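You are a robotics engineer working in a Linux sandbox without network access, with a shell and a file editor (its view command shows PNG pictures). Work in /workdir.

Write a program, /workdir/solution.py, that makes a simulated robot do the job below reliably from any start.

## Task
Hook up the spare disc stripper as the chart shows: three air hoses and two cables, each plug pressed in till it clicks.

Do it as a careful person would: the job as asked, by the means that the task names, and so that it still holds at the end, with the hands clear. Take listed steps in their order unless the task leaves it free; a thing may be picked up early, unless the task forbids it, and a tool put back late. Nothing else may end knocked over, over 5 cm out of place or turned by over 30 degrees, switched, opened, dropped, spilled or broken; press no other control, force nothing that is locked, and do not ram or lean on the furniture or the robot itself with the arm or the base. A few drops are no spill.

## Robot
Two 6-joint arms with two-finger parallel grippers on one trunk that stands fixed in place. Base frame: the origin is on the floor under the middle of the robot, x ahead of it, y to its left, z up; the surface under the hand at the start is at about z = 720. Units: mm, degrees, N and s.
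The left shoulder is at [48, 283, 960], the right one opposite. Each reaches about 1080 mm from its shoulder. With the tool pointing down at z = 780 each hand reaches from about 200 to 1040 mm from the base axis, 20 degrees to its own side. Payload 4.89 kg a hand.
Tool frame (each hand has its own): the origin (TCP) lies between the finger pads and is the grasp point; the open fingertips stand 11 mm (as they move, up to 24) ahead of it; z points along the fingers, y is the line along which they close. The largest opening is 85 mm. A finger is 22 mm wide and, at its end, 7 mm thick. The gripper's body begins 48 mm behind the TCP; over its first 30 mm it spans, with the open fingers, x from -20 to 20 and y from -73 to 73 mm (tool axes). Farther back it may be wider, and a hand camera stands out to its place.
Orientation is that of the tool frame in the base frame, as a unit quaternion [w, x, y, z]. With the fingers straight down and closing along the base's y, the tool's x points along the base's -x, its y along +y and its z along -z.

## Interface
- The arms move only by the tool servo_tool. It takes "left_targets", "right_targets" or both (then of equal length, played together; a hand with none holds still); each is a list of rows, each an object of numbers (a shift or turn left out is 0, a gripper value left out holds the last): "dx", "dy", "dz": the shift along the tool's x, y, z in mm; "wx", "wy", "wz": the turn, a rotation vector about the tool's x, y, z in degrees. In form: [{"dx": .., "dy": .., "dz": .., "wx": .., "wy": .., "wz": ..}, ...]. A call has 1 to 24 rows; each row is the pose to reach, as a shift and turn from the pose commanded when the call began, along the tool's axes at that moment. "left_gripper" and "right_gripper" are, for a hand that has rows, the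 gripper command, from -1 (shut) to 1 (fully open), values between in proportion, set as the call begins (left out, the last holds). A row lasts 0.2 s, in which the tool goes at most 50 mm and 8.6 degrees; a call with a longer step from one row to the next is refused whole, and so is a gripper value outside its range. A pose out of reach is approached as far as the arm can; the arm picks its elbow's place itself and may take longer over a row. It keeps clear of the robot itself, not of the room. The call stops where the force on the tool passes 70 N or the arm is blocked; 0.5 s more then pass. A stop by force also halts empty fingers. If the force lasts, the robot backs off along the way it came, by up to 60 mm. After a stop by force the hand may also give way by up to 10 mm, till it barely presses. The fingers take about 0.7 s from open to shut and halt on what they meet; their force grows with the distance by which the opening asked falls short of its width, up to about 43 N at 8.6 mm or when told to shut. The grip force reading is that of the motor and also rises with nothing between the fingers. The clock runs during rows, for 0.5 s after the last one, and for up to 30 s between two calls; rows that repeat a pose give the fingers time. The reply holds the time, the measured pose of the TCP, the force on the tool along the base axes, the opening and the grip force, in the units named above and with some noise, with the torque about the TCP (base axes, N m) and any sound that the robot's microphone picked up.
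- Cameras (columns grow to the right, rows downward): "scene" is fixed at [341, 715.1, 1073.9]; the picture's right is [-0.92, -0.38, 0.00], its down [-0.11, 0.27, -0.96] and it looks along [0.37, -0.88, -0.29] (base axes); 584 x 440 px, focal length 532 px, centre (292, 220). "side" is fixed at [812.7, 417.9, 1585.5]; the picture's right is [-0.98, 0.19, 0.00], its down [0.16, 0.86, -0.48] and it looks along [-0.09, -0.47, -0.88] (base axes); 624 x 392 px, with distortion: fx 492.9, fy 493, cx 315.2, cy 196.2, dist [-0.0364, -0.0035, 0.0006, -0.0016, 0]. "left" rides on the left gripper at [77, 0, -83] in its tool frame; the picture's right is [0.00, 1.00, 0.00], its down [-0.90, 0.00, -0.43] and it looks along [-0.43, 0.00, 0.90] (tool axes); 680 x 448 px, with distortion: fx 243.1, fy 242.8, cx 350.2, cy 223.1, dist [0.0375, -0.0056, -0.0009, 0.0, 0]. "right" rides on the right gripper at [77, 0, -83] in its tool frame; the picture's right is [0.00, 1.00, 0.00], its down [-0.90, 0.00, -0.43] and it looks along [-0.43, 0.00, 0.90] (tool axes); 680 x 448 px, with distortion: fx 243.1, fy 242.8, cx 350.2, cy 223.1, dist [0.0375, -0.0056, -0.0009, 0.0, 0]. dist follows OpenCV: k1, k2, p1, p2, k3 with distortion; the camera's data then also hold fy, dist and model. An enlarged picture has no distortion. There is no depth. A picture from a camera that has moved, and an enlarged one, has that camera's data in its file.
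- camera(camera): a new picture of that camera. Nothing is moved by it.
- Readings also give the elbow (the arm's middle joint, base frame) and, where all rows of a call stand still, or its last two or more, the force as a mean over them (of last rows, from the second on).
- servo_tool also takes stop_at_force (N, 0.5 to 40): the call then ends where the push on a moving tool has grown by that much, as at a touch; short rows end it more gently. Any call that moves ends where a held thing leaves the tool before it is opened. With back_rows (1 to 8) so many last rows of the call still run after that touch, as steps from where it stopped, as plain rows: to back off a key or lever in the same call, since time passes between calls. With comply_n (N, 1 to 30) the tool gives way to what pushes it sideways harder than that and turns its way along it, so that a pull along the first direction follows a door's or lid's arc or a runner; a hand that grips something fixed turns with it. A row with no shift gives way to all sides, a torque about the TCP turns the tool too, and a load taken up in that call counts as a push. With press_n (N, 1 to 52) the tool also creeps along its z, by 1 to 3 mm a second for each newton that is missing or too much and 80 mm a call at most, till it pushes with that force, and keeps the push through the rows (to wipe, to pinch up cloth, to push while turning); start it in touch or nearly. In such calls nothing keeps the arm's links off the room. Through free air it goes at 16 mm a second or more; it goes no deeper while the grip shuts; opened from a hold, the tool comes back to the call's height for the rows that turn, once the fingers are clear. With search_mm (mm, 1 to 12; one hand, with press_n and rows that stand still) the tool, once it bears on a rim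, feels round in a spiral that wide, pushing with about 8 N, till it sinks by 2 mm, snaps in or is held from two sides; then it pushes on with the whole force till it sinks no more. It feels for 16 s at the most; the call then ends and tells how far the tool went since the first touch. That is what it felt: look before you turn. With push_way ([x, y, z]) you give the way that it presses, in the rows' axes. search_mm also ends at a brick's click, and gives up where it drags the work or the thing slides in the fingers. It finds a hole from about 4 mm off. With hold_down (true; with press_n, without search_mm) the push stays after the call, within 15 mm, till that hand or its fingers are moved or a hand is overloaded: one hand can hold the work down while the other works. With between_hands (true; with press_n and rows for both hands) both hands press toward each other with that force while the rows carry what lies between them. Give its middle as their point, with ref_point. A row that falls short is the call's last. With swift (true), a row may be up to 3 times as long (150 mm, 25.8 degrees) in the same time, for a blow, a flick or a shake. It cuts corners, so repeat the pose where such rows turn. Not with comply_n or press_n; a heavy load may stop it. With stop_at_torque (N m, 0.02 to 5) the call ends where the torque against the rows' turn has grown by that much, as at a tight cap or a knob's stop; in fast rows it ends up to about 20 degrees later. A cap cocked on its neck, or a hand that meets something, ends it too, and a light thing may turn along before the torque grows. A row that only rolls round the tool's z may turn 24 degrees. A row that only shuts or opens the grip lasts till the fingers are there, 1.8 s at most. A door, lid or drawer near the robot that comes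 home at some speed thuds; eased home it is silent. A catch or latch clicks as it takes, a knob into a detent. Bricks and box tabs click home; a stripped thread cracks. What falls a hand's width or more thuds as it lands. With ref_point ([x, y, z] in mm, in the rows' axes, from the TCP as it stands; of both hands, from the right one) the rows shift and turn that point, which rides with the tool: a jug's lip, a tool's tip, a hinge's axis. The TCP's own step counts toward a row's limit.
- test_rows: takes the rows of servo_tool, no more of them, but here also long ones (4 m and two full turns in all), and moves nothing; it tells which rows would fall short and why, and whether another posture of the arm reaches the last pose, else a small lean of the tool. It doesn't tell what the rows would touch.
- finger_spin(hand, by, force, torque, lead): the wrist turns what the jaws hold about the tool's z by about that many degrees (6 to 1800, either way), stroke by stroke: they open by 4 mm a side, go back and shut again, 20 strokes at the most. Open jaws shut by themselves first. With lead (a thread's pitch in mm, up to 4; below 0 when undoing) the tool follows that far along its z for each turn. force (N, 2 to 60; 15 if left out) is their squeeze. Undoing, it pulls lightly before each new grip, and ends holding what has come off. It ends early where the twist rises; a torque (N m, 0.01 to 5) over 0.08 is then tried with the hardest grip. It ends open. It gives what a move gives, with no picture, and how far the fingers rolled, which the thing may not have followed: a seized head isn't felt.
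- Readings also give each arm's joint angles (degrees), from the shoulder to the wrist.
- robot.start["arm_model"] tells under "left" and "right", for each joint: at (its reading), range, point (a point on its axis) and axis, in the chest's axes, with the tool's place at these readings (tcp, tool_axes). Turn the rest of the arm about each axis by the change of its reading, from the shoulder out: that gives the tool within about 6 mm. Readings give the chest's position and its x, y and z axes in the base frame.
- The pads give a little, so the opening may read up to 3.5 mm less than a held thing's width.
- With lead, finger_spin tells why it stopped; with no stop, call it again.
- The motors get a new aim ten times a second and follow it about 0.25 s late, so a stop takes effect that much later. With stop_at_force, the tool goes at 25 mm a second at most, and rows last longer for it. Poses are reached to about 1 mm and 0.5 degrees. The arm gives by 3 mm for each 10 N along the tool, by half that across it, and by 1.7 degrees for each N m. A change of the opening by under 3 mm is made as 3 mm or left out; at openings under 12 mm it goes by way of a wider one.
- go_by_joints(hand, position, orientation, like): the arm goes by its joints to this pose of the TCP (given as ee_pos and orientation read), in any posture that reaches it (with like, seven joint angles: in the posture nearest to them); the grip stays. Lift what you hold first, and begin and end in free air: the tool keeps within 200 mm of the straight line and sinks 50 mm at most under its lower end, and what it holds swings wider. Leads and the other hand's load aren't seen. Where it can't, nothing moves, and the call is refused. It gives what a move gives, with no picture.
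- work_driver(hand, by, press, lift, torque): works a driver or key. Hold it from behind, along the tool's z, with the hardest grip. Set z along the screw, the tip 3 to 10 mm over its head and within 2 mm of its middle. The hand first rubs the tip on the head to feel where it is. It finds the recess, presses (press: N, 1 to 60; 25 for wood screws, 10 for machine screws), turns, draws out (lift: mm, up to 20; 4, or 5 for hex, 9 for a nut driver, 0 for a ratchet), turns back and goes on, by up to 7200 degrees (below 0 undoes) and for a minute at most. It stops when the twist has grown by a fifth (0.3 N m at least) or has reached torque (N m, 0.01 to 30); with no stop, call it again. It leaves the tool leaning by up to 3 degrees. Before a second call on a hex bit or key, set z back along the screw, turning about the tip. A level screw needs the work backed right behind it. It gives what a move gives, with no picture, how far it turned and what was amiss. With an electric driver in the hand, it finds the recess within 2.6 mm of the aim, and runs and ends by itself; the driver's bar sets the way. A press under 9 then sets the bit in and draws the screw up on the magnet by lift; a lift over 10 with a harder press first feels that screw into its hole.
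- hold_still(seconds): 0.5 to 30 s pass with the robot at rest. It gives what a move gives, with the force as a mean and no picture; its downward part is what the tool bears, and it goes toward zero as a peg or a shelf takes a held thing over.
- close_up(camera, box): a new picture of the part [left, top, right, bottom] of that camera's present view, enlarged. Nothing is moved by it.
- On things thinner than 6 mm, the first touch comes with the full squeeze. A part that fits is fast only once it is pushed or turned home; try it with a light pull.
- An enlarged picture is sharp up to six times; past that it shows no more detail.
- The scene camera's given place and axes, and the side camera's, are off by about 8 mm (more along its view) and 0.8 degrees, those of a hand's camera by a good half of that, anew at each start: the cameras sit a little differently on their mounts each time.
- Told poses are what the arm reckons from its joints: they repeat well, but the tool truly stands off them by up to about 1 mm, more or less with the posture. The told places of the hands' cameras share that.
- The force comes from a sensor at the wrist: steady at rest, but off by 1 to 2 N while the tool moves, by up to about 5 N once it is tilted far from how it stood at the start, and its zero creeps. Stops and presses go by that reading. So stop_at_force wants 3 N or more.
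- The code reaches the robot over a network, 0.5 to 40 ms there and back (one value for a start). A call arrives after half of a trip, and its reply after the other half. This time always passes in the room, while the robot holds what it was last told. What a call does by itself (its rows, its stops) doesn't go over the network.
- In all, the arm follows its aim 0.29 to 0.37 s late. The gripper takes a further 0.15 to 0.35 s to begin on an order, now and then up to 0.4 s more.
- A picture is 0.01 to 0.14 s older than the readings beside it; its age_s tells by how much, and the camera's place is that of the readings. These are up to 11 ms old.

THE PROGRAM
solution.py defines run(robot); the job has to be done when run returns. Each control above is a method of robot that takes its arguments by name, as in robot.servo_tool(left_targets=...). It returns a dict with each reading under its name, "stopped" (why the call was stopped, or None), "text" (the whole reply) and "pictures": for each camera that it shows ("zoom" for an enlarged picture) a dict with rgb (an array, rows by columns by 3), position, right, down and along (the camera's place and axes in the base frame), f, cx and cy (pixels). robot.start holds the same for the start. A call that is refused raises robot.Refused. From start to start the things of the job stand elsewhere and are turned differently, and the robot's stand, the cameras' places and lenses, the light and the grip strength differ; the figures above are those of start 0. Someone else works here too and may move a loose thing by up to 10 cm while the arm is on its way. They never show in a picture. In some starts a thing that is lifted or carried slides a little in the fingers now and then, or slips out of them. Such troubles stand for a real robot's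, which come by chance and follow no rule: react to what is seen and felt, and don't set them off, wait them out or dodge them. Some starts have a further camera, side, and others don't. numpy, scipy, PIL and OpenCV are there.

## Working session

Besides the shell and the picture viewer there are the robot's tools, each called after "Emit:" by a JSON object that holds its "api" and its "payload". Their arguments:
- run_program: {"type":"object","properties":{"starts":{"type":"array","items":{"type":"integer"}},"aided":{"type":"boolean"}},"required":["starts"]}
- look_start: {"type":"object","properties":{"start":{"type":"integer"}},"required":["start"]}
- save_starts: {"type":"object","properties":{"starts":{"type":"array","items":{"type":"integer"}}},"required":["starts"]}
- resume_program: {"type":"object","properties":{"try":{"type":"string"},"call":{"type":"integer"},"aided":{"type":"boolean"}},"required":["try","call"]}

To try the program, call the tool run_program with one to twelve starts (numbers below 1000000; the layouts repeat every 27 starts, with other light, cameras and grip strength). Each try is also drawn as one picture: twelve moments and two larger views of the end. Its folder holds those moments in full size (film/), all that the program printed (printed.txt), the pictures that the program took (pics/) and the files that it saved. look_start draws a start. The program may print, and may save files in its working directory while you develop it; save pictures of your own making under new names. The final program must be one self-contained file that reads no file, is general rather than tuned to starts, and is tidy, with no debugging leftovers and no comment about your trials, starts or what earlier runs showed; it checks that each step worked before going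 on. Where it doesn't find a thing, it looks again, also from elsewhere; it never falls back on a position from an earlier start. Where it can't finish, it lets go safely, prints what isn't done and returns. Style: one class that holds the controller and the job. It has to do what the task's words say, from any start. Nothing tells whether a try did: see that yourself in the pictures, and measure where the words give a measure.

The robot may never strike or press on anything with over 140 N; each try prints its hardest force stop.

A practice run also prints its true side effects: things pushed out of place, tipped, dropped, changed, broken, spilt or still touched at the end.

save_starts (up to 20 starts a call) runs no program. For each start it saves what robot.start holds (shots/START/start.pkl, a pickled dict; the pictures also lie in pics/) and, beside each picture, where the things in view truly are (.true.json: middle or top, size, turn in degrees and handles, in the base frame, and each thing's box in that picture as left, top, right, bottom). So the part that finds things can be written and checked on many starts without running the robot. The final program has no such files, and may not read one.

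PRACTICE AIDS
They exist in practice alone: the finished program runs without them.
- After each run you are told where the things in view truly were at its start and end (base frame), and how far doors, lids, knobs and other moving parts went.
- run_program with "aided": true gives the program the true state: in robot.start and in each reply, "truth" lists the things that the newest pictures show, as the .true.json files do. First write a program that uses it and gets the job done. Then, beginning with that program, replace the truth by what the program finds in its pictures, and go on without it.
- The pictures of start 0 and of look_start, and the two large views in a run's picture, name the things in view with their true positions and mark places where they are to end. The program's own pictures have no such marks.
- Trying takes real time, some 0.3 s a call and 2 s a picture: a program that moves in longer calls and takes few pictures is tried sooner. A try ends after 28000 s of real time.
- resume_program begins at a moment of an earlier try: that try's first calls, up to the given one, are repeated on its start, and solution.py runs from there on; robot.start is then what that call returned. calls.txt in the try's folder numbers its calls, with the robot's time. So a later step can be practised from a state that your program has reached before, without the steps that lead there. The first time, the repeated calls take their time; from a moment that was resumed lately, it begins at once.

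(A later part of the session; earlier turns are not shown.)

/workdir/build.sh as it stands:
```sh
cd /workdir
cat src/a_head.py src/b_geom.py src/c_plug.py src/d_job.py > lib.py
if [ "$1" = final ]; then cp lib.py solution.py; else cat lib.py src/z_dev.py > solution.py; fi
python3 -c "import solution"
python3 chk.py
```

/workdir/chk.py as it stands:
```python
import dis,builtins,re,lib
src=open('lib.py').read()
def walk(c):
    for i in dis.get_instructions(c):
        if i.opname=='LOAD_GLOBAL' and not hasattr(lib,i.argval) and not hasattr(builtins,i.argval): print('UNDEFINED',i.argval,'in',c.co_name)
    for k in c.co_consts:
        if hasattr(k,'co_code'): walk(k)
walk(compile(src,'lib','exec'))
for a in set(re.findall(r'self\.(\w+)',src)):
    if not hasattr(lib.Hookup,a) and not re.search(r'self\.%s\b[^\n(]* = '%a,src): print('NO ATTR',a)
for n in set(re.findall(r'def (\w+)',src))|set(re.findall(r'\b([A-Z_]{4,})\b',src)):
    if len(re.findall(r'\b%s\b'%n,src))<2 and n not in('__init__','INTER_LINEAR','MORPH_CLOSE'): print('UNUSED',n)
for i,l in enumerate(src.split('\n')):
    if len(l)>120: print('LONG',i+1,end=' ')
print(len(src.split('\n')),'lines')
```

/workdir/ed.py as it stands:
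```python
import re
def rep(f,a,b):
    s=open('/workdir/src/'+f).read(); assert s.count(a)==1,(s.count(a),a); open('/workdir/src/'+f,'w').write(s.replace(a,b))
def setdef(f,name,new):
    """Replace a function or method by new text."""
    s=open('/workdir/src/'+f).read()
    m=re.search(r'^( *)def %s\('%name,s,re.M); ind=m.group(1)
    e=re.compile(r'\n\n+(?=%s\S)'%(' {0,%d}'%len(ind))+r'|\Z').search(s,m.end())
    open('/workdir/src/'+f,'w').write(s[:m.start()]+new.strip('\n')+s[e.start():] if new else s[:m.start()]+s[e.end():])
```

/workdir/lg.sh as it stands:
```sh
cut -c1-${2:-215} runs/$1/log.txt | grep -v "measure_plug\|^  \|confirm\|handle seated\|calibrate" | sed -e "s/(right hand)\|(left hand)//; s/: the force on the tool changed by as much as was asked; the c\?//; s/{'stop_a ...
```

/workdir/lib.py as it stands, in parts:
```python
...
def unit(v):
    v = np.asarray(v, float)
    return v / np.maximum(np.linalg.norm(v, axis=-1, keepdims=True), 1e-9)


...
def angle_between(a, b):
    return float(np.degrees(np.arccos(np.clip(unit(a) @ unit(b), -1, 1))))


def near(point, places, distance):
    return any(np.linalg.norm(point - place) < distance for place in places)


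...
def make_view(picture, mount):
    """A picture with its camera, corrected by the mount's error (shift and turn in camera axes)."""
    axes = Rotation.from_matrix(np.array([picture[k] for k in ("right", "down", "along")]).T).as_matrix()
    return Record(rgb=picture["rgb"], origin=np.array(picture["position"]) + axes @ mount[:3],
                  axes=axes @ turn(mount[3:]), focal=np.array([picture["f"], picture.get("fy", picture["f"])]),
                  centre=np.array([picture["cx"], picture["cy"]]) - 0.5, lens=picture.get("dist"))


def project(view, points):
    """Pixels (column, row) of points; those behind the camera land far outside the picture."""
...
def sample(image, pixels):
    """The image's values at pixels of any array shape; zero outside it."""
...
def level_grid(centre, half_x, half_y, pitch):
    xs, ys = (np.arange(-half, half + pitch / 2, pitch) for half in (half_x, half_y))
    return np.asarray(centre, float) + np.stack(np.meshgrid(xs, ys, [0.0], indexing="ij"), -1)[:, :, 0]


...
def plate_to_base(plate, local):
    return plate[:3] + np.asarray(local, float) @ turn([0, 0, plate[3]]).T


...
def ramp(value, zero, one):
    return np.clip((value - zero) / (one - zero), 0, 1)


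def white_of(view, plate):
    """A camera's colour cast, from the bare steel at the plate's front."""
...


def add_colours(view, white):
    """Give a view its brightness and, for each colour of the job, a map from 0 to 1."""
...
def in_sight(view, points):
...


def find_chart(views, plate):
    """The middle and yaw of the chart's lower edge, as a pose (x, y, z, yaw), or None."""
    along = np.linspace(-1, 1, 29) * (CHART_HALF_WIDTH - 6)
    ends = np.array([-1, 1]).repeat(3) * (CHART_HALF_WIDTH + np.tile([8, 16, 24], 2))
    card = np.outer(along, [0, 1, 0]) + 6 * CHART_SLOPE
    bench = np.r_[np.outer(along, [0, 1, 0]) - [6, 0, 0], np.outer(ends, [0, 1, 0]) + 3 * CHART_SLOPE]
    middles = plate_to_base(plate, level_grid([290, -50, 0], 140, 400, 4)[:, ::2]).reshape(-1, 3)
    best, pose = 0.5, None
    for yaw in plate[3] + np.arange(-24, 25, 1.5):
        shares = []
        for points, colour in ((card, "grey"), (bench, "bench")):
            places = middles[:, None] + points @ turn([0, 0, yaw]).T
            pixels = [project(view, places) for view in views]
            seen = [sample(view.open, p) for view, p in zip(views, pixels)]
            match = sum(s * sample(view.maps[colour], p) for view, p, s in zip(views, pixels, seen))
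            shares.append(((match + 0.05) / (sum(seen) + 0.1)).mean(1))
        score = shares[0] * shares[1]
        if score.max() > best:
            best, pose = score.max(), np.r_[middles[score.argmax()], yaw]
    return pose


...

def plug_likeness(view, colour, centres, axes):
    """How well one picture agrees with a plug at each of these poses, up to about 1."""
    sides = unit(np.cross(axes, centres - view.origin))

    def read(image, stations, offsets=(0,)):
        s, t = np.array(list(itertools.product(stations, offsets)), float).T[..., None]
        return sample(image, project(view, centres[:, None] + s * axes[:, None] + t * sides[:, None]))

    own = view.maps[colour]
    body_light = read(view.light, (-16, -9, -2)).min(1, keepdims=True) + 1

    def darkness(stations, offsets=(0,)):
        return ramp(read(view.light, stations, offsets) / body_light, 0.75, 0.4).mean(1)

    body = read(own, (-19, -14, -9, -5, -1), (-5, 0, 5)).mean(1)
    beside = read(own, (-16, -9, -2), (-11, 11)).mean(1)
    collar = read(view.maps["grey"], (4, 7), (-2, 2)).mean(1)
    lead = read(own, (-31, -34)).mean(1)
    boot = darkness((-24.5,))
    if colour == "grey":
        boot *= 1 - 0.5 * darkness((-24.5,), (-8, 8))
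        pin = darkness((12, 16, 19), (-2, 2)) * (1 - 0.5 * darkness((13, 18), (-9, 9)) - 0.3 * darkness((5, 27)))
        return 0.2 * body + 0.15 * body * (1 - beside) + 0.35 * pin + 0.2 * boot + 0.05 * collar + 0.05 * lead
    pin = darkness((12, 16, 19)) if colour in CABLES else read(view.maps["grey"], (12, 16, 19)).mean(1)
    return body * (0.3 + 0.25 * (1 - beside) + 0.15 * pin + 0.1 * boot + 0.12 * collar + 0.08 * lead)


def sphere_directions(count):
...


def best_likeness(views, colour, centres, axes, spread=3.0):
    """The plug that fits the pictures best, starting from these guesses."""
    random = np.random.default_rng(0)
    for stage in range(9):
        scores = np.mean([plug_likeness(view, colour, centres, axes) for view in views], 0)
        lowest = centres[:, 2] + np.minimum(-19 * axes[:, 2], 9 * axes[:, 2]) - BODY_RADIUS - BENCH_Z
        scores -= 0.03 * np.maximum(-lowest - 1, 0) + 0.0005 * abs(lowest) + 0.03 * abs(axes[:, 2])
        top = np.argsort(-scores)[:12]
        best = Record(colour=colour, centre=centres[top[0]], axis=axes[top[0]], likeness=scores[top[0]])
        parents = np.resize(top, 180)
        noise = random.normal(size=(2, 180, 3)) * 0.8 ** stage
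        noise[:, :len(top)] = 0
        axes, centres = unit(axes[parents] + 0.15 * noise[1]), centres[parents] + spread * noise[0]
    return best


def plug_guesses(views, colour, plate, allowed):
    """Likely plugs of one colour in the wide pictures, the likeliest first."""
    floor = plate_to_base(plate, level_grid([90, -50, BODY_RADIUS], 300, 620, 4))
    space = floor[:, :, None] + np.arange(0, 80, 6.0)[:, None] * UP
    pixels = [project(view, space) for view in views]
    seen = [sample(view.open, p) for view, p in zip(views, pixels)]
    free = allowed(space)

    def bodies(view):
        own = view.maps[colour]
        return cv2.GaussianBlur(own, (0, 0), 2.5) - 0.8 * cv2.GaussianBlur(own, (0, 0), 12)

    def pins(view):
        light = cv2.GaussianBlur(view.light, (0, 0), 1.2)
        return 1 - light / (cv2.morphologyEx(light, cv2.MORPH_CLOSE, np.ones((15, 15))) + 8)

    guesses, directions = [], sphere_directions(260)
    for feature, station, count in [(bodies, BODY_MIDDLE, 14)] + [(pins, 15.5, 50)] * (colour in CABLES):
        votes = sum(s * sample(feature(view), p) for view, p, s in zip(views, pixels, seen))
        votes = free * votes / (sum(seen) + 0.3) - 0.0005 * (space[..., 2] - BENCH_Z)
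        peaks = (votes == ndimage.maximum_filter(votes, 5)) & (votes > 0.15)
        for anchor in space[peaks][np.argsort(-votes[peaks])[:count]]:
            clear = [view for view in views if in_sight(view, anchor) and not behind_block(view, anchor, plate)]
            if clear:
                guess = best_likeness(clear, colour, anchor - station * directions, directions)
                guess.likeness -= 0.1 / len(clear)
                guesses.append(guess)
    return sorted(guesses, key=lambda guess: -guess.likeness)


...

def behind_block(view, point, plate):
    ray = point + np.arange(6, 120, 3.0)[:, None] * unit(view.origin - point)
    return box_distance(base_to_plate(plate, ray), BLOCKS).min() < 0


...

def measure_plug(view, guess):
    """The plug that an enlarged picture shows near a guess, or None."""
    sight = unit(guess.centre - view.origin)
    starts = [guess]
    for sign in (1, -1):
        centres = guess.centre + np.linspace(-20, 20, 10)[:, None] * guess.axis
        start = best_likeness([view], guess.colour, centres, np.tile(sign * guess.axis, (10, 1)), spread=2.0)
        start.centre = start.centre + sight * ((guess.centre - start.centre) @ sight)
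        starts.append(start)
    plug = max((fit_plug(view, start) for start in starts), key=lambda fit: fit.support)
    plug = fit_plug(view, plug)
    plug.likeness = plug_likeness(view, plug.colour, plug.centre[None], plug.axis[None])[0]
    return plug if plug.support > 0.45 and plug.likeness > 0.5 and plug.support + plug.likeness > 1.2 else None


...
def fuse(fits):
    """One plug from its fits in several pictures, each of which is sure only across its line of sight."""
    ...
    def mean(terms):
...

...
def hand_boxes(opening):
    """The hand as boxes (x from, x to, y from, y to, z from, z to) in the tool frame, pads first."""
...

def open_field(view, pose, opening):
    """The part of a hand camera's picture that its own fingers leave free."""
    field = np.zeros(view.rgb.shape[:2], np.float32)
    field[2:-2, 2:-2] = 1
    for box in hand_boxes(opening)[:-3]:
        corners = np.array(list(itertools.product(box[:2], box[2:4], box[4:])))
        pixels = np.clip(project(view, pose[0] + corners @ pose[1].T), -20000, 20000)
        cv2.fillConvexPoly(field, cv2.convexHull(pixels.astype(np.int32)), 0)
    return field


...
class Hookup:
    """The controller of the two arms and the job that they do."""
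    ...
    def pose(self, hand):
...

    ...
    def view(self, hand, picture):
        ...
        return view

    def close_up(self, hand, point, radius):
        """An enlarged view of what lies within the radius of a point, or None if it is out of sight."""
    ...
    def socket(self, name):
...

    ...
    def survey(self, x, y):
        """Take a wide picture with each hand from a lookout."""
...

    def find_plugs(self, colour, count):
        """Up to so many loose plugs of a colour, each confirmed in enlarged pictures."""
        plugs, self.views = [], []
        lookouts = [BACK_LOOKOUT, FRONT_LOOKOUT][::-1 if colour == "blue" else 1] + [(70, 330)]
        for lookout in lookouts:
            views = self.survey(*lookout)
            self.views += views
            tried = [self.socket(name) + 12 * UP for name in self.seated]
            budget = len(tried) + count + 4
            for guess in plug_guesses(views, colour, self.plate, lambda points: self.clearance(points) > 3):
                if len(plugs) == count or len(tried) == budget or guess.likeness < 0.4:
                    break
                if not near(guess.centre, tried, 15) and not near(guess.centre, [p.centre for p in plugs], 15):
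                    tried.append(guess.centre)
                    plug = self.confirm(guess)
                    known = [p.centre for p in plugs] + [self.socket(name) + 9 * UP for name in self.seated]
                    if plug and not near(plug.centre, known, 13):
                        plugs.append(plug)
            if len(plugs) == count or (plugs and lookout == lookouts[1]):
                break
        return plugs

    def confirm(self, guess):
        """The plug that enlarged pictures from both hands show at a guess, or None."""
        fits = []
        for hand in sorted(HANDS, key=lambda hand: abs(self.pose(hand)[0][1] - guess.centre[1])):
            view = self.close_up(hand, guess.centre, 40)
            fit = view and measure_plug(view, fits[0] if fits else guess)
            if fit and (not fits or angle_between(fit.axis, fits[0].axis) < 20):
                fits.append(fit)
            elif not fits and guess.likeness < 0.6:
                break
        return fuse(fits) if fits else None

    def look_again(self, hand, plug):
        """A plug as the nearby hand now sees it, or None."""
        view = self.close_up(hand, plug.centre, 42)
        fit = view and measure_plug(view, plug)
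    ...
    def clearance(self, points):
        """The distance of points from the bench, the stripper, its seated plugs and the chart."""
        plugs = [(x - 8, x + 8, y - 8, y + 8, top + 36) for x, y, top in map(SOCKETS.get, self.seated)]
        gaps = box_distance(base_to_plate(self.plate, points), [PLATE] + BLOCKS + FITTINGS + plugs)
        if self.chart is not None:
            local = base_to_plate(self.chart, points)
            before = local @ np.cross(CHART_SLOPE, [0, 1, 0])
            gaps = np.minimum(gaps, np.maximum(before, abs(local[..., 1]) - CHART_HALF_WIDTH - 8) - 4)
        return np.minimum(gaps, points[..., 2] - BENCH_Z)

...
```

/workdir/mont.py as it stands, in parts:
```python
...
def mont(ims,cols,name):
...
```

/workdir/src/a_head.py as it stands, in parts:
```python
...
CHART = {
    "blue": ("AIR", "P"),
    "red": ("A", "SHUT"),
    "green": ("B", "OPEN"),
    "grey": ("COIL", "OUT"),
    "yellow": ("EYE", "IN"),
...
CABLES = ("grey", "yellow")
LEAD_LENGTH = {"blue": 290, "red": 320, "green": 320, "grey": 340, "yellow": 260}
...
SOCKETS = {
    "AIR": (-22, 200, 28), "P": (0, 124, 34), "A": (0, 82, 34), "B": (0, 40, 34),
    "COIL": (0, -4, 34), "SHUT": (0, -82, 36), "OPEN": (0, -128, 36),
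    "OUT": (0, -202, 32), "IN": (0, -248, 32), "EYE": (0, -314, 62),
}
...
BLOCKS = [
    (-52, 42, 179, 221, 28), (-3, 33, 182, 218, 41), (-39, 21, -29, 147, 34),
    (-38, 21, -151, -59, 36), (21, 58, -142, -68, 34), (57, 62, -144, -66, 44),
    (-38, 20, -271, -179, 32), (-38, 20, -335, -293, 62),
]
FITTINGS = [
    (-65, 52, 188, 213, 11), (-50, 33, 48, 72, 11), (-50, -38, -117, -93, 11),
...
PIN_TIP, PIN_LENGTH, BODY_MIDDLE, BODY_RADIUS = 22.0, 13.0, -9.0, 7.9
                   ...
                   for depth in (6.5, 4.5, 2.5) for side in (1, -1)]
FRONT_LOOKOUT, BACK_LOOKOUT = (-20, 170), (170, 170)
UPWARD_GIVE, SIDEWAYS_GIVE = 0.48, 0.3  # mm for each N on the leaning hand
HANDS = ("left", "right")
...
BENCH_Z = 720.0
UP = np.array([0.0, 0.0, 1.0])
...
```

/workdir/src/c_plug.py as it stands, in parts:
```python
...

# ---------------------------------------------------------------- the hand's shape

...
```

View /workdir/tmp/m1.png

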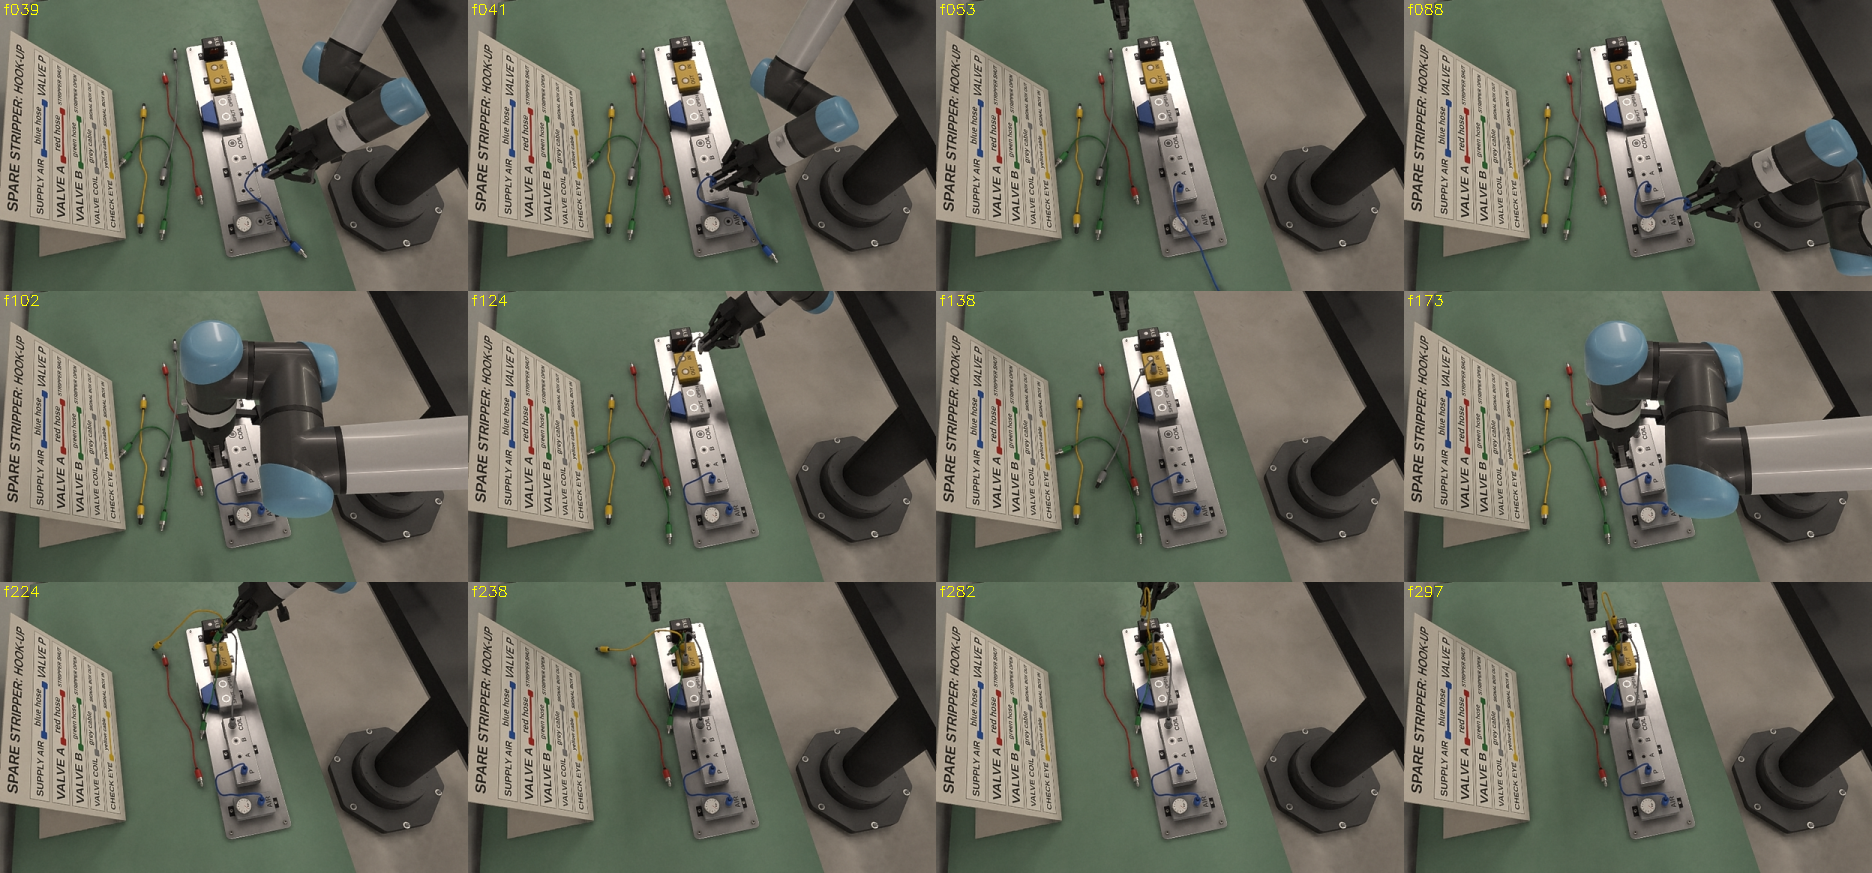

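View /workdir/tmp/m.png

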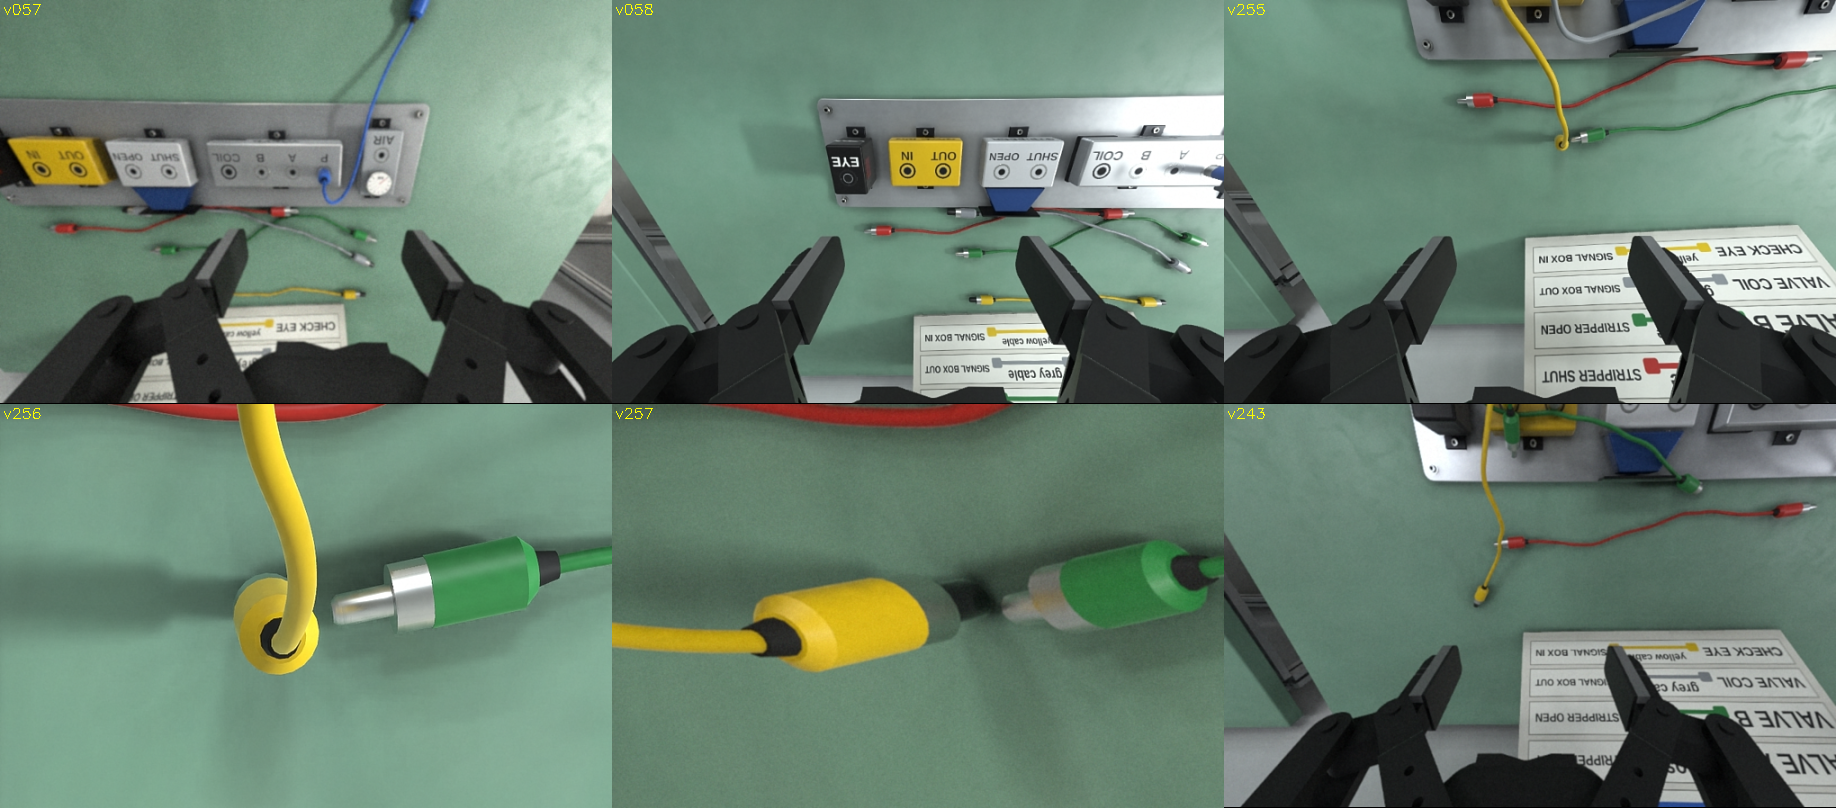

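```bash
cd /workdir && grep "measure_plug\|confirm" runs/013_start2/log.txt | sed 's/  */ /g; s/measure_plug/m/; s/([0-9.]*s)$//' | grep -v "m None" | awk '{split($2,a,/[c\]]/); n=a[2]; if ((n>=57&&n<=83)||(n>=105&&n<=111)||(n>=142&&n<=158)||(n>=253&&n<=288)) print}' | cut -d' ' -f2-; grep "measure_plug" runs/013_start0/log.txt | sed 's/  */ /g' | grep "c6[0-9]\]\|c25[0-5]\]\|c27[0-9]\]"
```

```text
c60] m [731.7 -84.2 745.4] h116 e46 s0.59 l0.63 
c60] confirm [730.9 -89. 750.5] h-93 e-0 l0.72 => [731.7 -84.2 745.4] h116 e46 
c65] m [ 773.2 -119.9 726.1] h-93 e-4 s0.93 l0.78 
c66] m [ 773.6 -118.6 729.5] h-92 e-2 s0.88 l0.63 
c66] confirm [ 773.7 -121. 732.2] h-94 e1 l0.78 => [ 773.4 -120.2 727.9] h-92 e-0 
c67] confirm [ 767.9 -153.6 804.2] h32 e14 l0.69 => None 
c68] confirm [1011.1 -503.4 799.1] h90 e52 l0.68 => None 
c69] confirm [ 755. -166.2 790.2] h-138 e9 l0.68 => None 
c70] confirm [1025.5 -522.2 786.4] h-33 e-17 l0.67 => None 
c71] confirm [728.9 233.4 735.7] h22 e13 l0.66 => None 
c76] confirm [ 643.3 -277.8 740.6] h47 e16 l0.72 => None 
c77] confirm [650.1 240.4 756.1] h-162 e-5 l0.72 => None 
c78] confirm [ 649.5 -274.6 783.4] h-1 e-0 l0.71 => None 
c79] confirm [642.5 228.2 799.9] h-173 e-50 l0.66 => None 
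c81] confirm [697.4 115. 755.3] h91 e-0 l0.66 => None 
c83] confirm [ 647.7 -176.5 765.9] h-100 e74 l0.66 => None 
c108] m [ 854.1 -163.2 728.2] h-78 e-1 s0.93 l0.90 
c109] m [ 854.3 -161.2 729.6] h-79 e0 s0.82 l0.70 
c109] confirm [ 853.9 -162.9 731.3] h-79 e-1 l0.83 => [ 854.3 -163.1 727.9] h-79 e0 
c110] confirm [ 841.2 -166.9 801.6] h-73 e-40 l0.82 => None 
c111] m [820.6 219.6 750.5] h88 e-18 s0.53 l0.83 
c111] confirm [818. 216.6 778.3] h89 e-23 l0.80 => [820.6 219.6 750.5] h88 e-18 
c145] confirm [1012.4 -505.5 797.7] h92 e52 l0.71 => None 
c146] confirm [ 736.7 -250.5 765.9] h178 e-72 l0.68 => None 
c147] confirm [719.8 95.1 739.8] h50 e29 l0.67 => None 
c148] confirm [729.5 231.5 736.8] h31 e2 l0.67 => None 
c149] confirm [719.8 127.5 739.5] h-36 e41 l0.66 => None 
c154] confirm [796. 269.4 798.5] h-21 e-61 l0.73 => None 
c155] confirm [ 643.3 -277.9 739.8] h47 e13 l0.73 => None 
c156] confirm [654. 245.3 738.1] h-165 e-19 l0.72 => None 
c157] confirm [ 650.3 -275.5 781. ] h1 e1 l0.71 => None 
c158] m [859.2 311.7 723.2] h66 e-5 s0.70 l0.75 
c158] confirm [858. 311. 728.7] h66 e-5 l0.70 => [855.6 309.7 727.9] h69 e0 
c256] m [ 850.3 -147.9 758.3] h-141 e78 s0.71 l0.74 
c257] m [ 854.1 -151.9 737.9] h95 e-89 s0.83 l0.86 
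c257] confirm [ 851.1 -139.8 742.4] h95 e-66 l0.78 => [ 850.3 -147.9 758.3] h-141 e78 
c263] confirm [730.5 -89.4 751.4] h-92 e3 l0.71 => None 
c265] confirm [732. -24.2 750.2] h86 e0 l0.71 => None 
c267] confirm [709. -45.6 787.4] h155 e26 l0.68 => None 
c268] confirm [677.7 172.8 809.1] h-178 e31 l0.65 => None 
c269] confirm [531.1 266. 745.6] h-23 e48 l0.64 => None 
c275] confirm [752.4 -79.4 748.8] h-78 e-8 l0.72 => None 
c277] confirm [731.8 -89.9 746.5] h-84 e1 l0.71 => None 
c278] confirm [ 745. -108.8 806.3] h-80 e20 l0.68 => None 
c280] confirm [744. 17.2 796.1] h88 e-13 l0.67 => None 
c282] confirm [757.1 -49.5 785.8] h46 e65 l0.66 => None 
c287] m [697.5 174.4 780.7] h-87 e-50 s0.66 l0.84 
c287] confirm [696.7 196.8 794.1] h95 e21 l0.82 => [697.5 174.4 780.7] h-87 e-50 
[77 c64] measure_plug None (0.1s)
[308 c250] measure_plug [ 920.6 -309.9 728.8] h-30 e-15 s0.90 l1.00 (0.1s)
[311 c254] measure_plug [ 920.6 -309.9 729.3] h-30 e-16 s0.89 l1.00 (0.1s)
[338 c273] measure_plug [ 926.9 -309. 727.6] h-18 e-13 s0.92 l1.00 (0.1s)
[340 c277] measure_plug [ 927.1 -309. 728.3] h-18 e-14 s0.85 l1.00 (0.1s)
```

```bash
cd /workdir && python3 - <<'E'
from ed import *
setdef('c_plug.py','plug_likeness','''
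def plug_likeness(view, colour, centres, axes):
    """How well one picture agrees with a plug at each of these poses, up to about 1."""
    sides = unit(np.cross(axes, centres - view.origin))

    def read(image, stations, offsets=(0,)):
        s, t = np.array(list(itertools.product(stations, offsets)), float).T[..., None]
        return sample(image, project(view, centres[:, None] + s * axes[:, None] + t * sides[:, None]))

    own = view.maps[colour]
    body_light = read(view.light, (-16, -9, -2)).min(1, keepdims=True) + 1

    def darkness(stations, offsets=(0,)):
        return ramp(read(view.light, stations, offsets) / body_light, 0.75, 0.4).mean(1)

    body = read(own, (-19, -14, -9, -5, -1), (-5, 0, 5)).mean(1)
    beside = read(own, (-16, -9, -2), (-11, 11)).mean(1)
    collar = read(view.maps["grey"], (4, 7), (-2, 2)).mean(1)
    lead = read(own, (-31, -34)).mean(1)
    boot = darkness((-24.5,))
    if colour == "grey":
        boot *= 1 - 0.5 * darkness((-24.5,), (-8, 8))
        pin = darkness((12, 16, 19), (-2, 2)) * (1 - 0.6 * darkness((13, 18), (-9, 9)) - 0.4 * darkness((5, 27)))
        return body * (0.15 + 0.27 * (1 - beside) + 0.33 * pin + 0.18 * boot + 0.05 * collar + 0.05 * lead)
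    pin = darkness((12, 16, 19)) if colour in CABLES else read(view.maps["grey"], (12, 16, 19)).mean(1)
    return body * (0.3 + 0.25 * (1 - beside) + 0.15 * pin + 0.1 * boot + 0.12 * collar + 0.08 * lead)
''')
setdef('c_plug.py','best_likeness','''
def best_likeness(views, colour, centres, axes, spread=3.0):
    """The plug that fits the pictures best, starting from these guesses."""
    random = np.random.default_rng(0)
    for stage in range(9):
        scores = np.mean([plug_likeness(view, colour, centres, axes) for view in views], 0)
        lowest = centres[:, 2] + np.minimum(-19 * axes[:, 2], 9 * axes[:, 2]) - BODY_RADIUS - BENCH_Z
        scores -= 0.03 * np.maximum(-lowest - 1, 0) + 0.0015 * abs(lowest) + 0.03 * abs(axes[:, 2])
        top = np.argsort(-scores)[:12]
        best = Record(colour=colour, centre=centres[top[0]], axis=axes[top[0]], likeness=scores[top[0]])
        parents = np.resize(top, 180)
        noise = random.normal(size=(2, 180, 3)) * 0.8 ** stage
        noise[:, :len(top)] = 0
        axes, centres = unit(axes[parents] + 0.15 * noise[1]), centres[parents] + spread * noise[0]
    return best
''')
setdef('c_plug.py','plug_guesses','''
def plug_guesses(views, colour, plate, allowed, lookalikes):
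    """Likely plugs of one colour in wide pictures, the likeliest first; lookalikes are local boxes to pass over."""
    floor = plate_to_base(plate, level_grid([60, -50, BODY_RADIUS], 332, 620, 4))
    space = floor[:, :, None] + np.arange(0, 80, 6.0)[:, None] * UP
    pixels = [project(view, space) for view in views]
    fields = [blank_out(view, view.open, [plate_to_base(plate, box_corners((*box[:4], 0, box[4])))
                                          for box in lookalikes]) for view in views]
    seen = [sample(field, p) for field, p in zip(fields, pixels)]

    def bodies(view):
        own = view.maps[colour]
        return cv2.GaussianBlur(cv2.morphologyEx(own, cv2.MORPH_TOPHAT, np.ones((25, 25))), (0, 0), 3)

    def pins(view):
        light = cv2.GaussianBlur(view.light, (0, 0), 1.2)
        return 1 - light / (cv2.morphologyEx(light, cv2.MORPH_CLOSE, np.ones((15, 15))) + 8)

    guesses, directions = [], sphere_directions(260)
    for feature, station, count in [(bodies, BODY_MIDDLE, 25)] + [(pins, 15.5, 60)] * (colour in CABLES):
        votes = sum(s * sample(feature(view), p) for view, p, s in zip(views, pixels, seen))
        votes = votes / (sum(seen) + 0.3) - 0.002 * (space[..., 2] - BENCH_Z)
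        peaks = (votes == ndimage.maximum_filter(votes, 5)) & (votes > 0.15)
        anchors = space[peaks][np.argsort(-votes[peaks])]
        for anchor in anchors[allowed(anchors)][:count]:
            clear = [view for view in views if in_sight(view, anchor) and not behind_block(view, anchor, plate)]
            if clear:
                guess = best_likeness(clear, colour, anchor - station * directions, directions)
                guess.likeness -= 0.1 / len(clear)
                guesses.append(guess)
    return sorted(guesses, key=lambda guess: -guess.likeness)
''')
setdef('c_plug.py','open_field','''
def open_field(view, pose, opening):
    """The part of a hand camera's picture that its own fingers leave free."""
    field = np.zeros(view.rgb.shape[:2], np.float32)
    field[2:-2, 2:-2] = 1
    return blank_out(view, field, [pose[0] + box_corners(box) @ pose[1].T for box in hand_boxes(opening)[:-3]])
''')
rep('c_plug.py','''def find_chart(''','''def box_corners(box):
    return np.array(list(itertools.product(box[:2], box[2:4], box[4:])), float)


def blank_out(view, field, bodies):
    """A copy of a field that is zero wherever one of these bodies, each given by its corners, shows."""
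    field = field.copy()
    for corners in bodies:
        pixels = np.clip(project(view, corners), -20000, 20000)
        cv2.fillConvexPoly(field, cv2.convexHull(np.rint(pixels).astype(np.int32)), 0)
    return field


def find_chart(''')
rep('a_head.py','''FITTINGS = [''','''PAINTED_BLOCKS = {"blue": BLOCKS[4:5], "yellow": BLOCKS[6:7]}
FITTINGS = [''')
setdef('d_job.py','find_plugs','''
    def guess_plugs(self, views, colour):
        """Where loose plugs of a colour may lie, the likeliest first and no place twice."""
        anchors = self.seated.intersection(CHART[colour])

        def allowed(points):
            free = self.clearance(points) > 2
            for name in anchors:
                free &= np.linalg.norm(points - self.socket(name), axis=-1) < LEAD_LENGTH[colour] + 40
            return free

        guesses, lookalikes = [], PAINTED_BLOCKS.get(colour, []) + [seated_box(name) for name in anchors]
        for guess in plug_guesses(views, colour, self.plate, allowed, lookalikes):
            if guess.likeness > 0.35 and self.is_loose(guess) and not near(guess.centre, [g.centre for g in guesses], 20):
                guesses.append(guess)
        return guesses

    def is_loose(self, plug):
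        places = [self.socket(name) + height * UP for name in self.seated for height in (10, 20, 30)]
        return self.clearance(plug.centre) > 1 and not near(plug.centre, places, 13)

    def find_plugs(self, colour, count):
        """Up to so many loose plugs of a colour, each confirmed in enlarged pictures."""
        plugs, self.views = [], []
        lookouts = [BACK_LOOKOUT, FRONT_LOOKOUT][::-1 if colour == "blue" else 1] + FURTHER_LOOKOUTS
        for number, lookout in enumerate(lookouts):
            views = self.survey(*lookout)
            self.views += views
            for guess in self.guess_plugs(views, colour)[:count + 3]:
                known = [plug.centre for plug in plugs]
                if len(plugs) < count and not near(guess.centre, known, 14):
                    plug = self.confirm(guess)
                    if plug and self.is_loose(plug) and not near(plug.centre, known, 14):
                        plugs.append(plug)
            if len(plugs) == count or (plugs and number):
                break
        return plugs
''')
setdef('d_job.py','confirm','''
    def confirm(self, guess):
        """The plug that enlarged pictures from both hands show at a guess, or None."""
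        views = [view for view in (self.close_up(hand, guess.centre, 42) for hand in HANDS) if view]
        fits = [fit for fit in (measure_plug(view, guess) for view in views) if fit]
        if not fits:
            return None
        best = max(fits, key=lambda fit: fit.support)
        fits += [measure_plug(view, best) for view in views if view.origin is not best.eye]
        seconds = [fit for fit in fits if fit and fit.eye is not best.eye
                   and angle_between(fit.axis, best.axis) < 20 and np.linalg.norm(fit.centre - best.centre) < 20]
        if seconds and best.support > 0.55:
            return fuse([best, max(seconds, key=lambda fit: fit.support)])
        return fuse([best]) if best.support > 0.68 else None
''')
rep('d_job.py','''        plugs = [(x - 8, x + 8, y - 8, y + 8, top + 36) for x, y, top in map(SOCKETS.get, self.seated)]
''','''        plugs = [seated_box(name) for name in self.seated]
''')
rep('c_plug.py','''def behind_block(''','''def seated_box(name):
    x, y, top = SOCKETS[name]
    return x - 8, x + 8, y - 8, y + 8, top + 36


def behind_block(''')
rep('a_head.py','FRONT_LOOKOUT, BACK_LOOKOUT = (-20, 170), (170, 170)','FRONT_LOOKOUT, BACK_LOOKOUT, FURTHER_LOOKOUTS = (-50, 170), (160, 170), [(60, 120), (70, 350), (-130, 250)]')
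E
sh build.sh
cat > surveys.py <<'E'
from lib import *
import glob,pickle,data
def plugs_of(T):
    return [dict(col=t['name'].split()[0],c=np.array(t['centre'])) for t in T or [] if t['name'].endswith('plug')]
def mk(d,p,rgb,op):
    v=add_colours(make_view(dict(p,rgb=rgb),d['mounts'][p['hand']]),d['white'][p['hand']]); v.open=open_field(v,p['tool'],op-2); return v
def job(d,seated=()):
    J=Hookup(Record(start=None)); J.plate=d['plate']; J.chart=d.get('chart'); J.seated=set(seated); J.mounts=d['mounts']; return J
def old():
    for d in data.load():
        d['white']={h:white_of(make_view([p for p in d['pics'] if p['hand']==h][0],d['mounts'][h]),d['plate']) for h in HANDS}
        V=[mk(d,p,p['rgb'],85) for p in d['pics'] if p['tag'] in('front','back')]
        d['chart']=find_chart(V[2:],d['plate'])
        yield d['name'],job(d),V,d['truth']
def load(run):
    d=pickle.load(open(f'runs/{run}/data.pkl','rb')); d['by']={p['n']:p for p in d['pics']}
    d['view']=lambda n: mk(d,d['by'][n],cv2.imread(f'runs/{run}/v{n:03d}.png')[...,::-1].copy(),d['by'][n]['opening'])
    return d
def new(pat):
    for f in sorted(glob.glob(f'runs/{pat}/data.pkl')):
        run=f.split('/')[1]; d=load(run)
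        for n,p in d['by'].items():
            if 'dist' in p and p['hand']=='left' and n+1 in d['by']:
                T=plugs_of(p['truth']); T+=[t for t in plugs_of(d['by'][n+1]['truth']) if not near(t['c'],[u['c'] for u in T],5)]
                yield f'{run}/{n}',job(d,p['seated']),[d['view'](n),d['view'](n+1)],T
E
cat > t8.py <<'E'
from surveys import *
import sys
def test(name,J,V,T):
    out=[]
    for col in CHART:
        if all(n in J.seated for n in CHART[col]): continue
        tt=[t['c'] for t in T if t.get('col')==col and J.is_loose(Record(centre=t['c'])) and any(in_sight(v,t['c']) for v in V)]
        if not tt: continue
        G=J.guess_plugs(V,col)
        out.append(f"{col[:4]}{len(tt)} "+' '.join(f"{g.likeness*100:.0f}{'*' if near(g.centre,tt,14) else '~' if near(g.centre,tt,35) else ''}" for g in G[:4]))
    print(name,' | '.join(out))
for name,J,V,T in old(): test(name,J,V[2:],T)
for name,J,V,T in new('013_start2'): test(name,J,V,T)
E
time python3 t8.py
```

```text
UNUSED MORPH_TOPHAT
LONG 60 LONG 724 LONG 817 LONG 966 1136 lines
start1 red1 90* 44 40 37 | gree2 92* 90* | grey2 88* 88* 67 63 | yell2 91* 90* 77 60
start13 red2 91* 90* 79 58 | gree2 91* 88* 82 81 | grey2 81* 73~ 69 65 | yell2 92* 89* 67~ 60
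start16 red2 92* 90* 74 63 | gree2 89* 86* 63 44~ | grey2 87* 87* 78 67 | yell2 90* 76 70 61
start0 red2 91* 89* 84~ 39 | gree2 90* 86* 83 40 | grey2 90* 82* 71 68 | yell2 93* 90* 80 76
start12 red1 81* 51 46 45 | gree2 90* 87* 67 | grey2 86* 85~ 82 81* | yell2 93* 89* 79 73~
start14 red2 90* 90* 58 45 | gree2 89* 69* 44 38 | grey2 84* 83 82* 71~ | yell2 91* 89* 64 60
start19 red2 91* 85~ 85* 39 | gree2 91* 55* | grey2 89* 85* 71 64 | yell2 94* 91* 85~ 80
start2 red2 94* 90* 54 36 | gree2 89* 88* 43 41 | grey2 74* 73* 68 65~ | yell2 91* 87* 72~ 64~
start20 red2 91* 90* 84 58 | gree2 93* 90* 46~ 45 | grey2 87~ 80* 69 65 | yell2 93* 90* 65~ 61
start9 red2 91* 90* 79 | gree2 90* 88* 42 42 | grey2 90* 87 78* 69 | yell2 90* 89* 65~ 63
013_start2/17 red2 94* 90* 84 49 | gree2 90* 88* 48 | grey2 74* 74* 68 65 | yell2 91* 89* 84~ 71~
013_start2/21 blue2 90* 90* 84 61 | red2 91* 88* 75 55 | gree2 85* 79 74* 67 | grey2 76* 67* 65 62 | yell2 86* 82* 80 77
013_start2/57 red2 92* 87* 69 56 | gree2 85* 80 76* 70 | grey2 77* 66 66* 64~ | yell2 88* 83* 69 67
013_start2/63 red2 94* 90* 54 38 | gree2 89* 89* 40 39 | grey2 74* 74* 72~ 68 | yell2 91* 86* 83~ 71~
013_start2/74 red2 91* 88* 73 | gree2 84* 79 75* 63 | grey2 77* 67* 66 63~ | yell2 86* 83* 75 66
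013_start2/106 red2 94* 90* 84 43 | gree2 90* 89* 46~ 43 | grey2 86* 83* 82 78 | yell2 92* 87* 83~ 72~
013_start2/143 red2 90* 75* 58 41 | gree2 90* 88* 43 38 | grey1 68* 64~ 58 57 | yell2 91* 88* 71~ 62
013_start2/152 red2 92* 87* 75 | gree2 83* 82~ 75* 62 | grey1 69* 64 59 57 | yell2 88* 83 82* 68
013_start2/190 red2 94* 90* 85~ 40 | gree2 90* 87* 43 39 | yell2 91* 88* 72~ 63
013_start2/218 red2 94* 90* 44 37 | gree2 90* 87* 44 37 | yell2 90* 86* 68~ 65~
013_start2/254 red2 93* 90* 41 36 | gree2 90* 84* 44 40 | yell1 76* 65 62~ 60
013_start2/260 red2 91* 72 67* | gree2 85~ 78* 76* 61 | yell1 78* 61 61 60
013_start2/272 red2 94* 90* | gree2 90* 81* 46 39 | yell1 74* 64 64 61~
013_start2/285 red2 90* 89* 51 46 | gree2 87* 80~ 52 44 | yell1 76 74* 71 67
013_start2/300 red2 91* 67 65* 37 | gree2 81~ 78* 75* 59 | yell1 79* 63 61 58
013_start2/312 red2 94* 90* 52 37 | gree2 90* 85* 43 39 | yell1 76* 65 62~ 60
013_start2/322 red2 94* 89* 85~ 40 | gree2 90* 81* 46~ 44 | yell1 76* 65 61 60
real	2m14.731s
user	2m15.215s
sys	0m3.478s
```

```bash
cd /workdir && python3 - <<'E'
from ed import *
rep('c_plug.py','''# ---------------------------------------------------------------- the hand's shape''','''def trace_lead(views, plug, length, clearance):
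    """Points 8 mm apart along the lead that leaves a plug, and how plainly each shows in the wide pictures."""
    ridges = [cv2.GaussianBlur(cv2.morphologyEx(view.maps[plug.colour], cv2.MORPH_TOPHAT, np.ones((11, 11))), (0, 0), 0.8)
              for view in views]

    def plainness(points):
        pixels = [project(view, points) for view in views]
        seen = [sample(view.open, p) for view, p in zip(views, pixels)]
        return sum(s * np.sqrt(sample(ridge, p)) for ridge, p, s in zip(ridges, pixels, seen)) / (sum(seen) + 0.7)

    random = np.random.default_rng(0)
    paths, scores = (plug.centre - np.outer([19, 27], plug.axis))[None], np.zeros(1)
    for _ in range(int(length / 8)):
        parents = np.resize(np.arange(len(paths)), 12000)
        before = unit(paths[:, -1] - paths[:, -2])[parents]
        after = unit(before + 0.22 * random.normal(size=before.shape))
        points = paths[parents, -1] + 8 * after
        scores = scores[parents] + plainness(points) - 1.5 * ((after - before) ** 2).sum(1) - (clearance(points) < 0)
        order = np.argsort(-scores)
        cells = np.rint(np.c_[points / 3, 2 * after][order]) @ random.random(6)
        kept = order[np.sort(np.unique(cells, return_index=True)[1])[:700]]
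        paths, scores = np.concatenate([paths[parents[kept]], points[kept, None]], 1), scores[kept]
    return paths[0, 1:], plainness(paths[0, 1:])


# ---------------------------------------------------------------- the hand's shape''')
E
sh build.sh
cat > t9.py <<'E'
from surveys import *
from mont import mont
import time
ims=[]
def draw(J,V,show,jobs):
    im=cv2.resize(show.rgb,None,fx=1.5,fy=1.5)
    for plug,L in jobs:
        t=time.time(); P,e=trace_lead(V,plug,L,J.clearance)
        print(plug.colour,round(time.time()-t,1),'z',(P[::3,2]-720).round().astype(int).tolist(),'e',(e[::3]*10).round().astype(int).tolist())
        for q in project(show,P)*1.5+.25: cv2.circle(im,tuple(np.rint(q).astype(int)),1,(255,0,255),-1)
    ims.append(im[:420,60:960])
for name,J,V,T in old():
    if name in('start1','start16','start13','start0'):
        P={}
        for t in T:
            if t.get('col') in('red','green','grey'): P[t['col']]=t
        draw(J,V,V[3],[(Record(colour=c,centre=t['c'],axis=t['axis']),250) for c,t in P.items()])
    if name=='start0': break
d=load('013_start2')
for ns,col,s in (((143,144,152,153),'grey','COIL'),((260,261,272,273),'blue','P')):
    J=job(d,d['by'][ns[0]]['seated']); V=[d['view'](n) for n in ns]
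    draw(J,V,V[0],[(Record(colour=c,centre=J.socket(k)+9*UP,axis=-UP),LEAD_LENGTH[c]-10) for c,k in [(col,s)]+[('yellow','IN')]*(col=='blue')])
mont(ims,2,'tmp/m.png')
E
python3 t9.py
```

```text
UNUSED trace_lead
LONG 60 LONG 609 LONG 749 LONG 842 LONG 991 1161 lines
red 0.2 z [8, 6, 4, 2, 3, 3, 4, 3, 8, 12, 17] e [8, 7, 6, 7, 7, 7, 7, 8, 8, 6, 8]
green 0.2 z [8, 6, 3, 2, 3, 2, 3, 3, 1, 1, 2] e [6, 8, 7, 8, 8, 8, 8, 8, 7, 7, 8]
grey 0.2 z [8, 7, 5, 4, 2, 2, 3, 4, 4, 1, 2] e [5, 7, 7, 8, 8, 8, 8, 8, 8, 8, 8]
red 0.2 z [8, 6, 2, 1, 5, 2, 1, 1, 2, 3, 4] e [6, 7, 8, 3, 7, 7, 7, 7, 8, 8, 8]
green 0.2 z [8, 24, 46, 69, 91, 114, 136, 158, 180, 203, 225] e [4, 5, 2, 2, 3, 2, 3, 3, 3, 6, 6]
grey 0.2 z [8, 8, 14, 9, 4, 4, 10, 12, 14, 10, 3] e [4, 3, 5, 7, 8, 8, 8, 8, 8, 7, 8]
red 0.2 z [8, 4, 0, 2, 2, 3, 2, 2, 3, 3, 2] e [7, 7, 7, 7, 7, 7, 7, 7, 7, 7, 7]
green 0.2 z [20, 11, 7, 8, 7, 4, 3, 4, 3, 1, 1] e [5, 8, 4, 8, 7, 7, 7, 7, 7, 7, 7]
grey 0.2 z [8, 7, 6, 5, 6, 9, 13, 26, 45, 67, 88] e [8, 8, 8, 8, 7, 8, 7, 7, 7, 7, 7]
red 0.2 z [8, 6, 3, 2, 6, 5, 3, 2, 1, 1, 3] e [8, 7, 7, 7, 7, 4, 8, 7, 7, 7, 7]
green 0.2 z [8, 9, 8, 5, 2, 0, 1, 5, 10, 10, 10] e [5, 7, 5, 7, 8, 6, 0, 7, 8, 8, 8]
grey 0.2 z [8, 6, 3, 3, 5, 5, 6, 11, 14, 12, 11] e [8, 8, 8, 8, 8, 7, 8, 8, 8, 8, 8]
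grey 0.3 z [70, 91, 106, 108, 105, 97, 82, 68, 55, 42, 30, 21, 16, 12] e [0, 0, 6, 3, 5, 5, 6, 7, 8, 8, 8, 8, 7, 8]
blue 0.2 z [70, 94, 118, 141, 160, 172, 182, 200, 223, 246, 270, 293] e [3, 6, 6, 6, 6, 6, 5, 5, 6, 6, 5, 6]
yellow 0.2 z [68, 89, 107, 120, 134, 140, 134, 121, 103, 82, 59] e [0, 6, 6, 6, 6, 7, 8, 8, 8, 7, 7]
```

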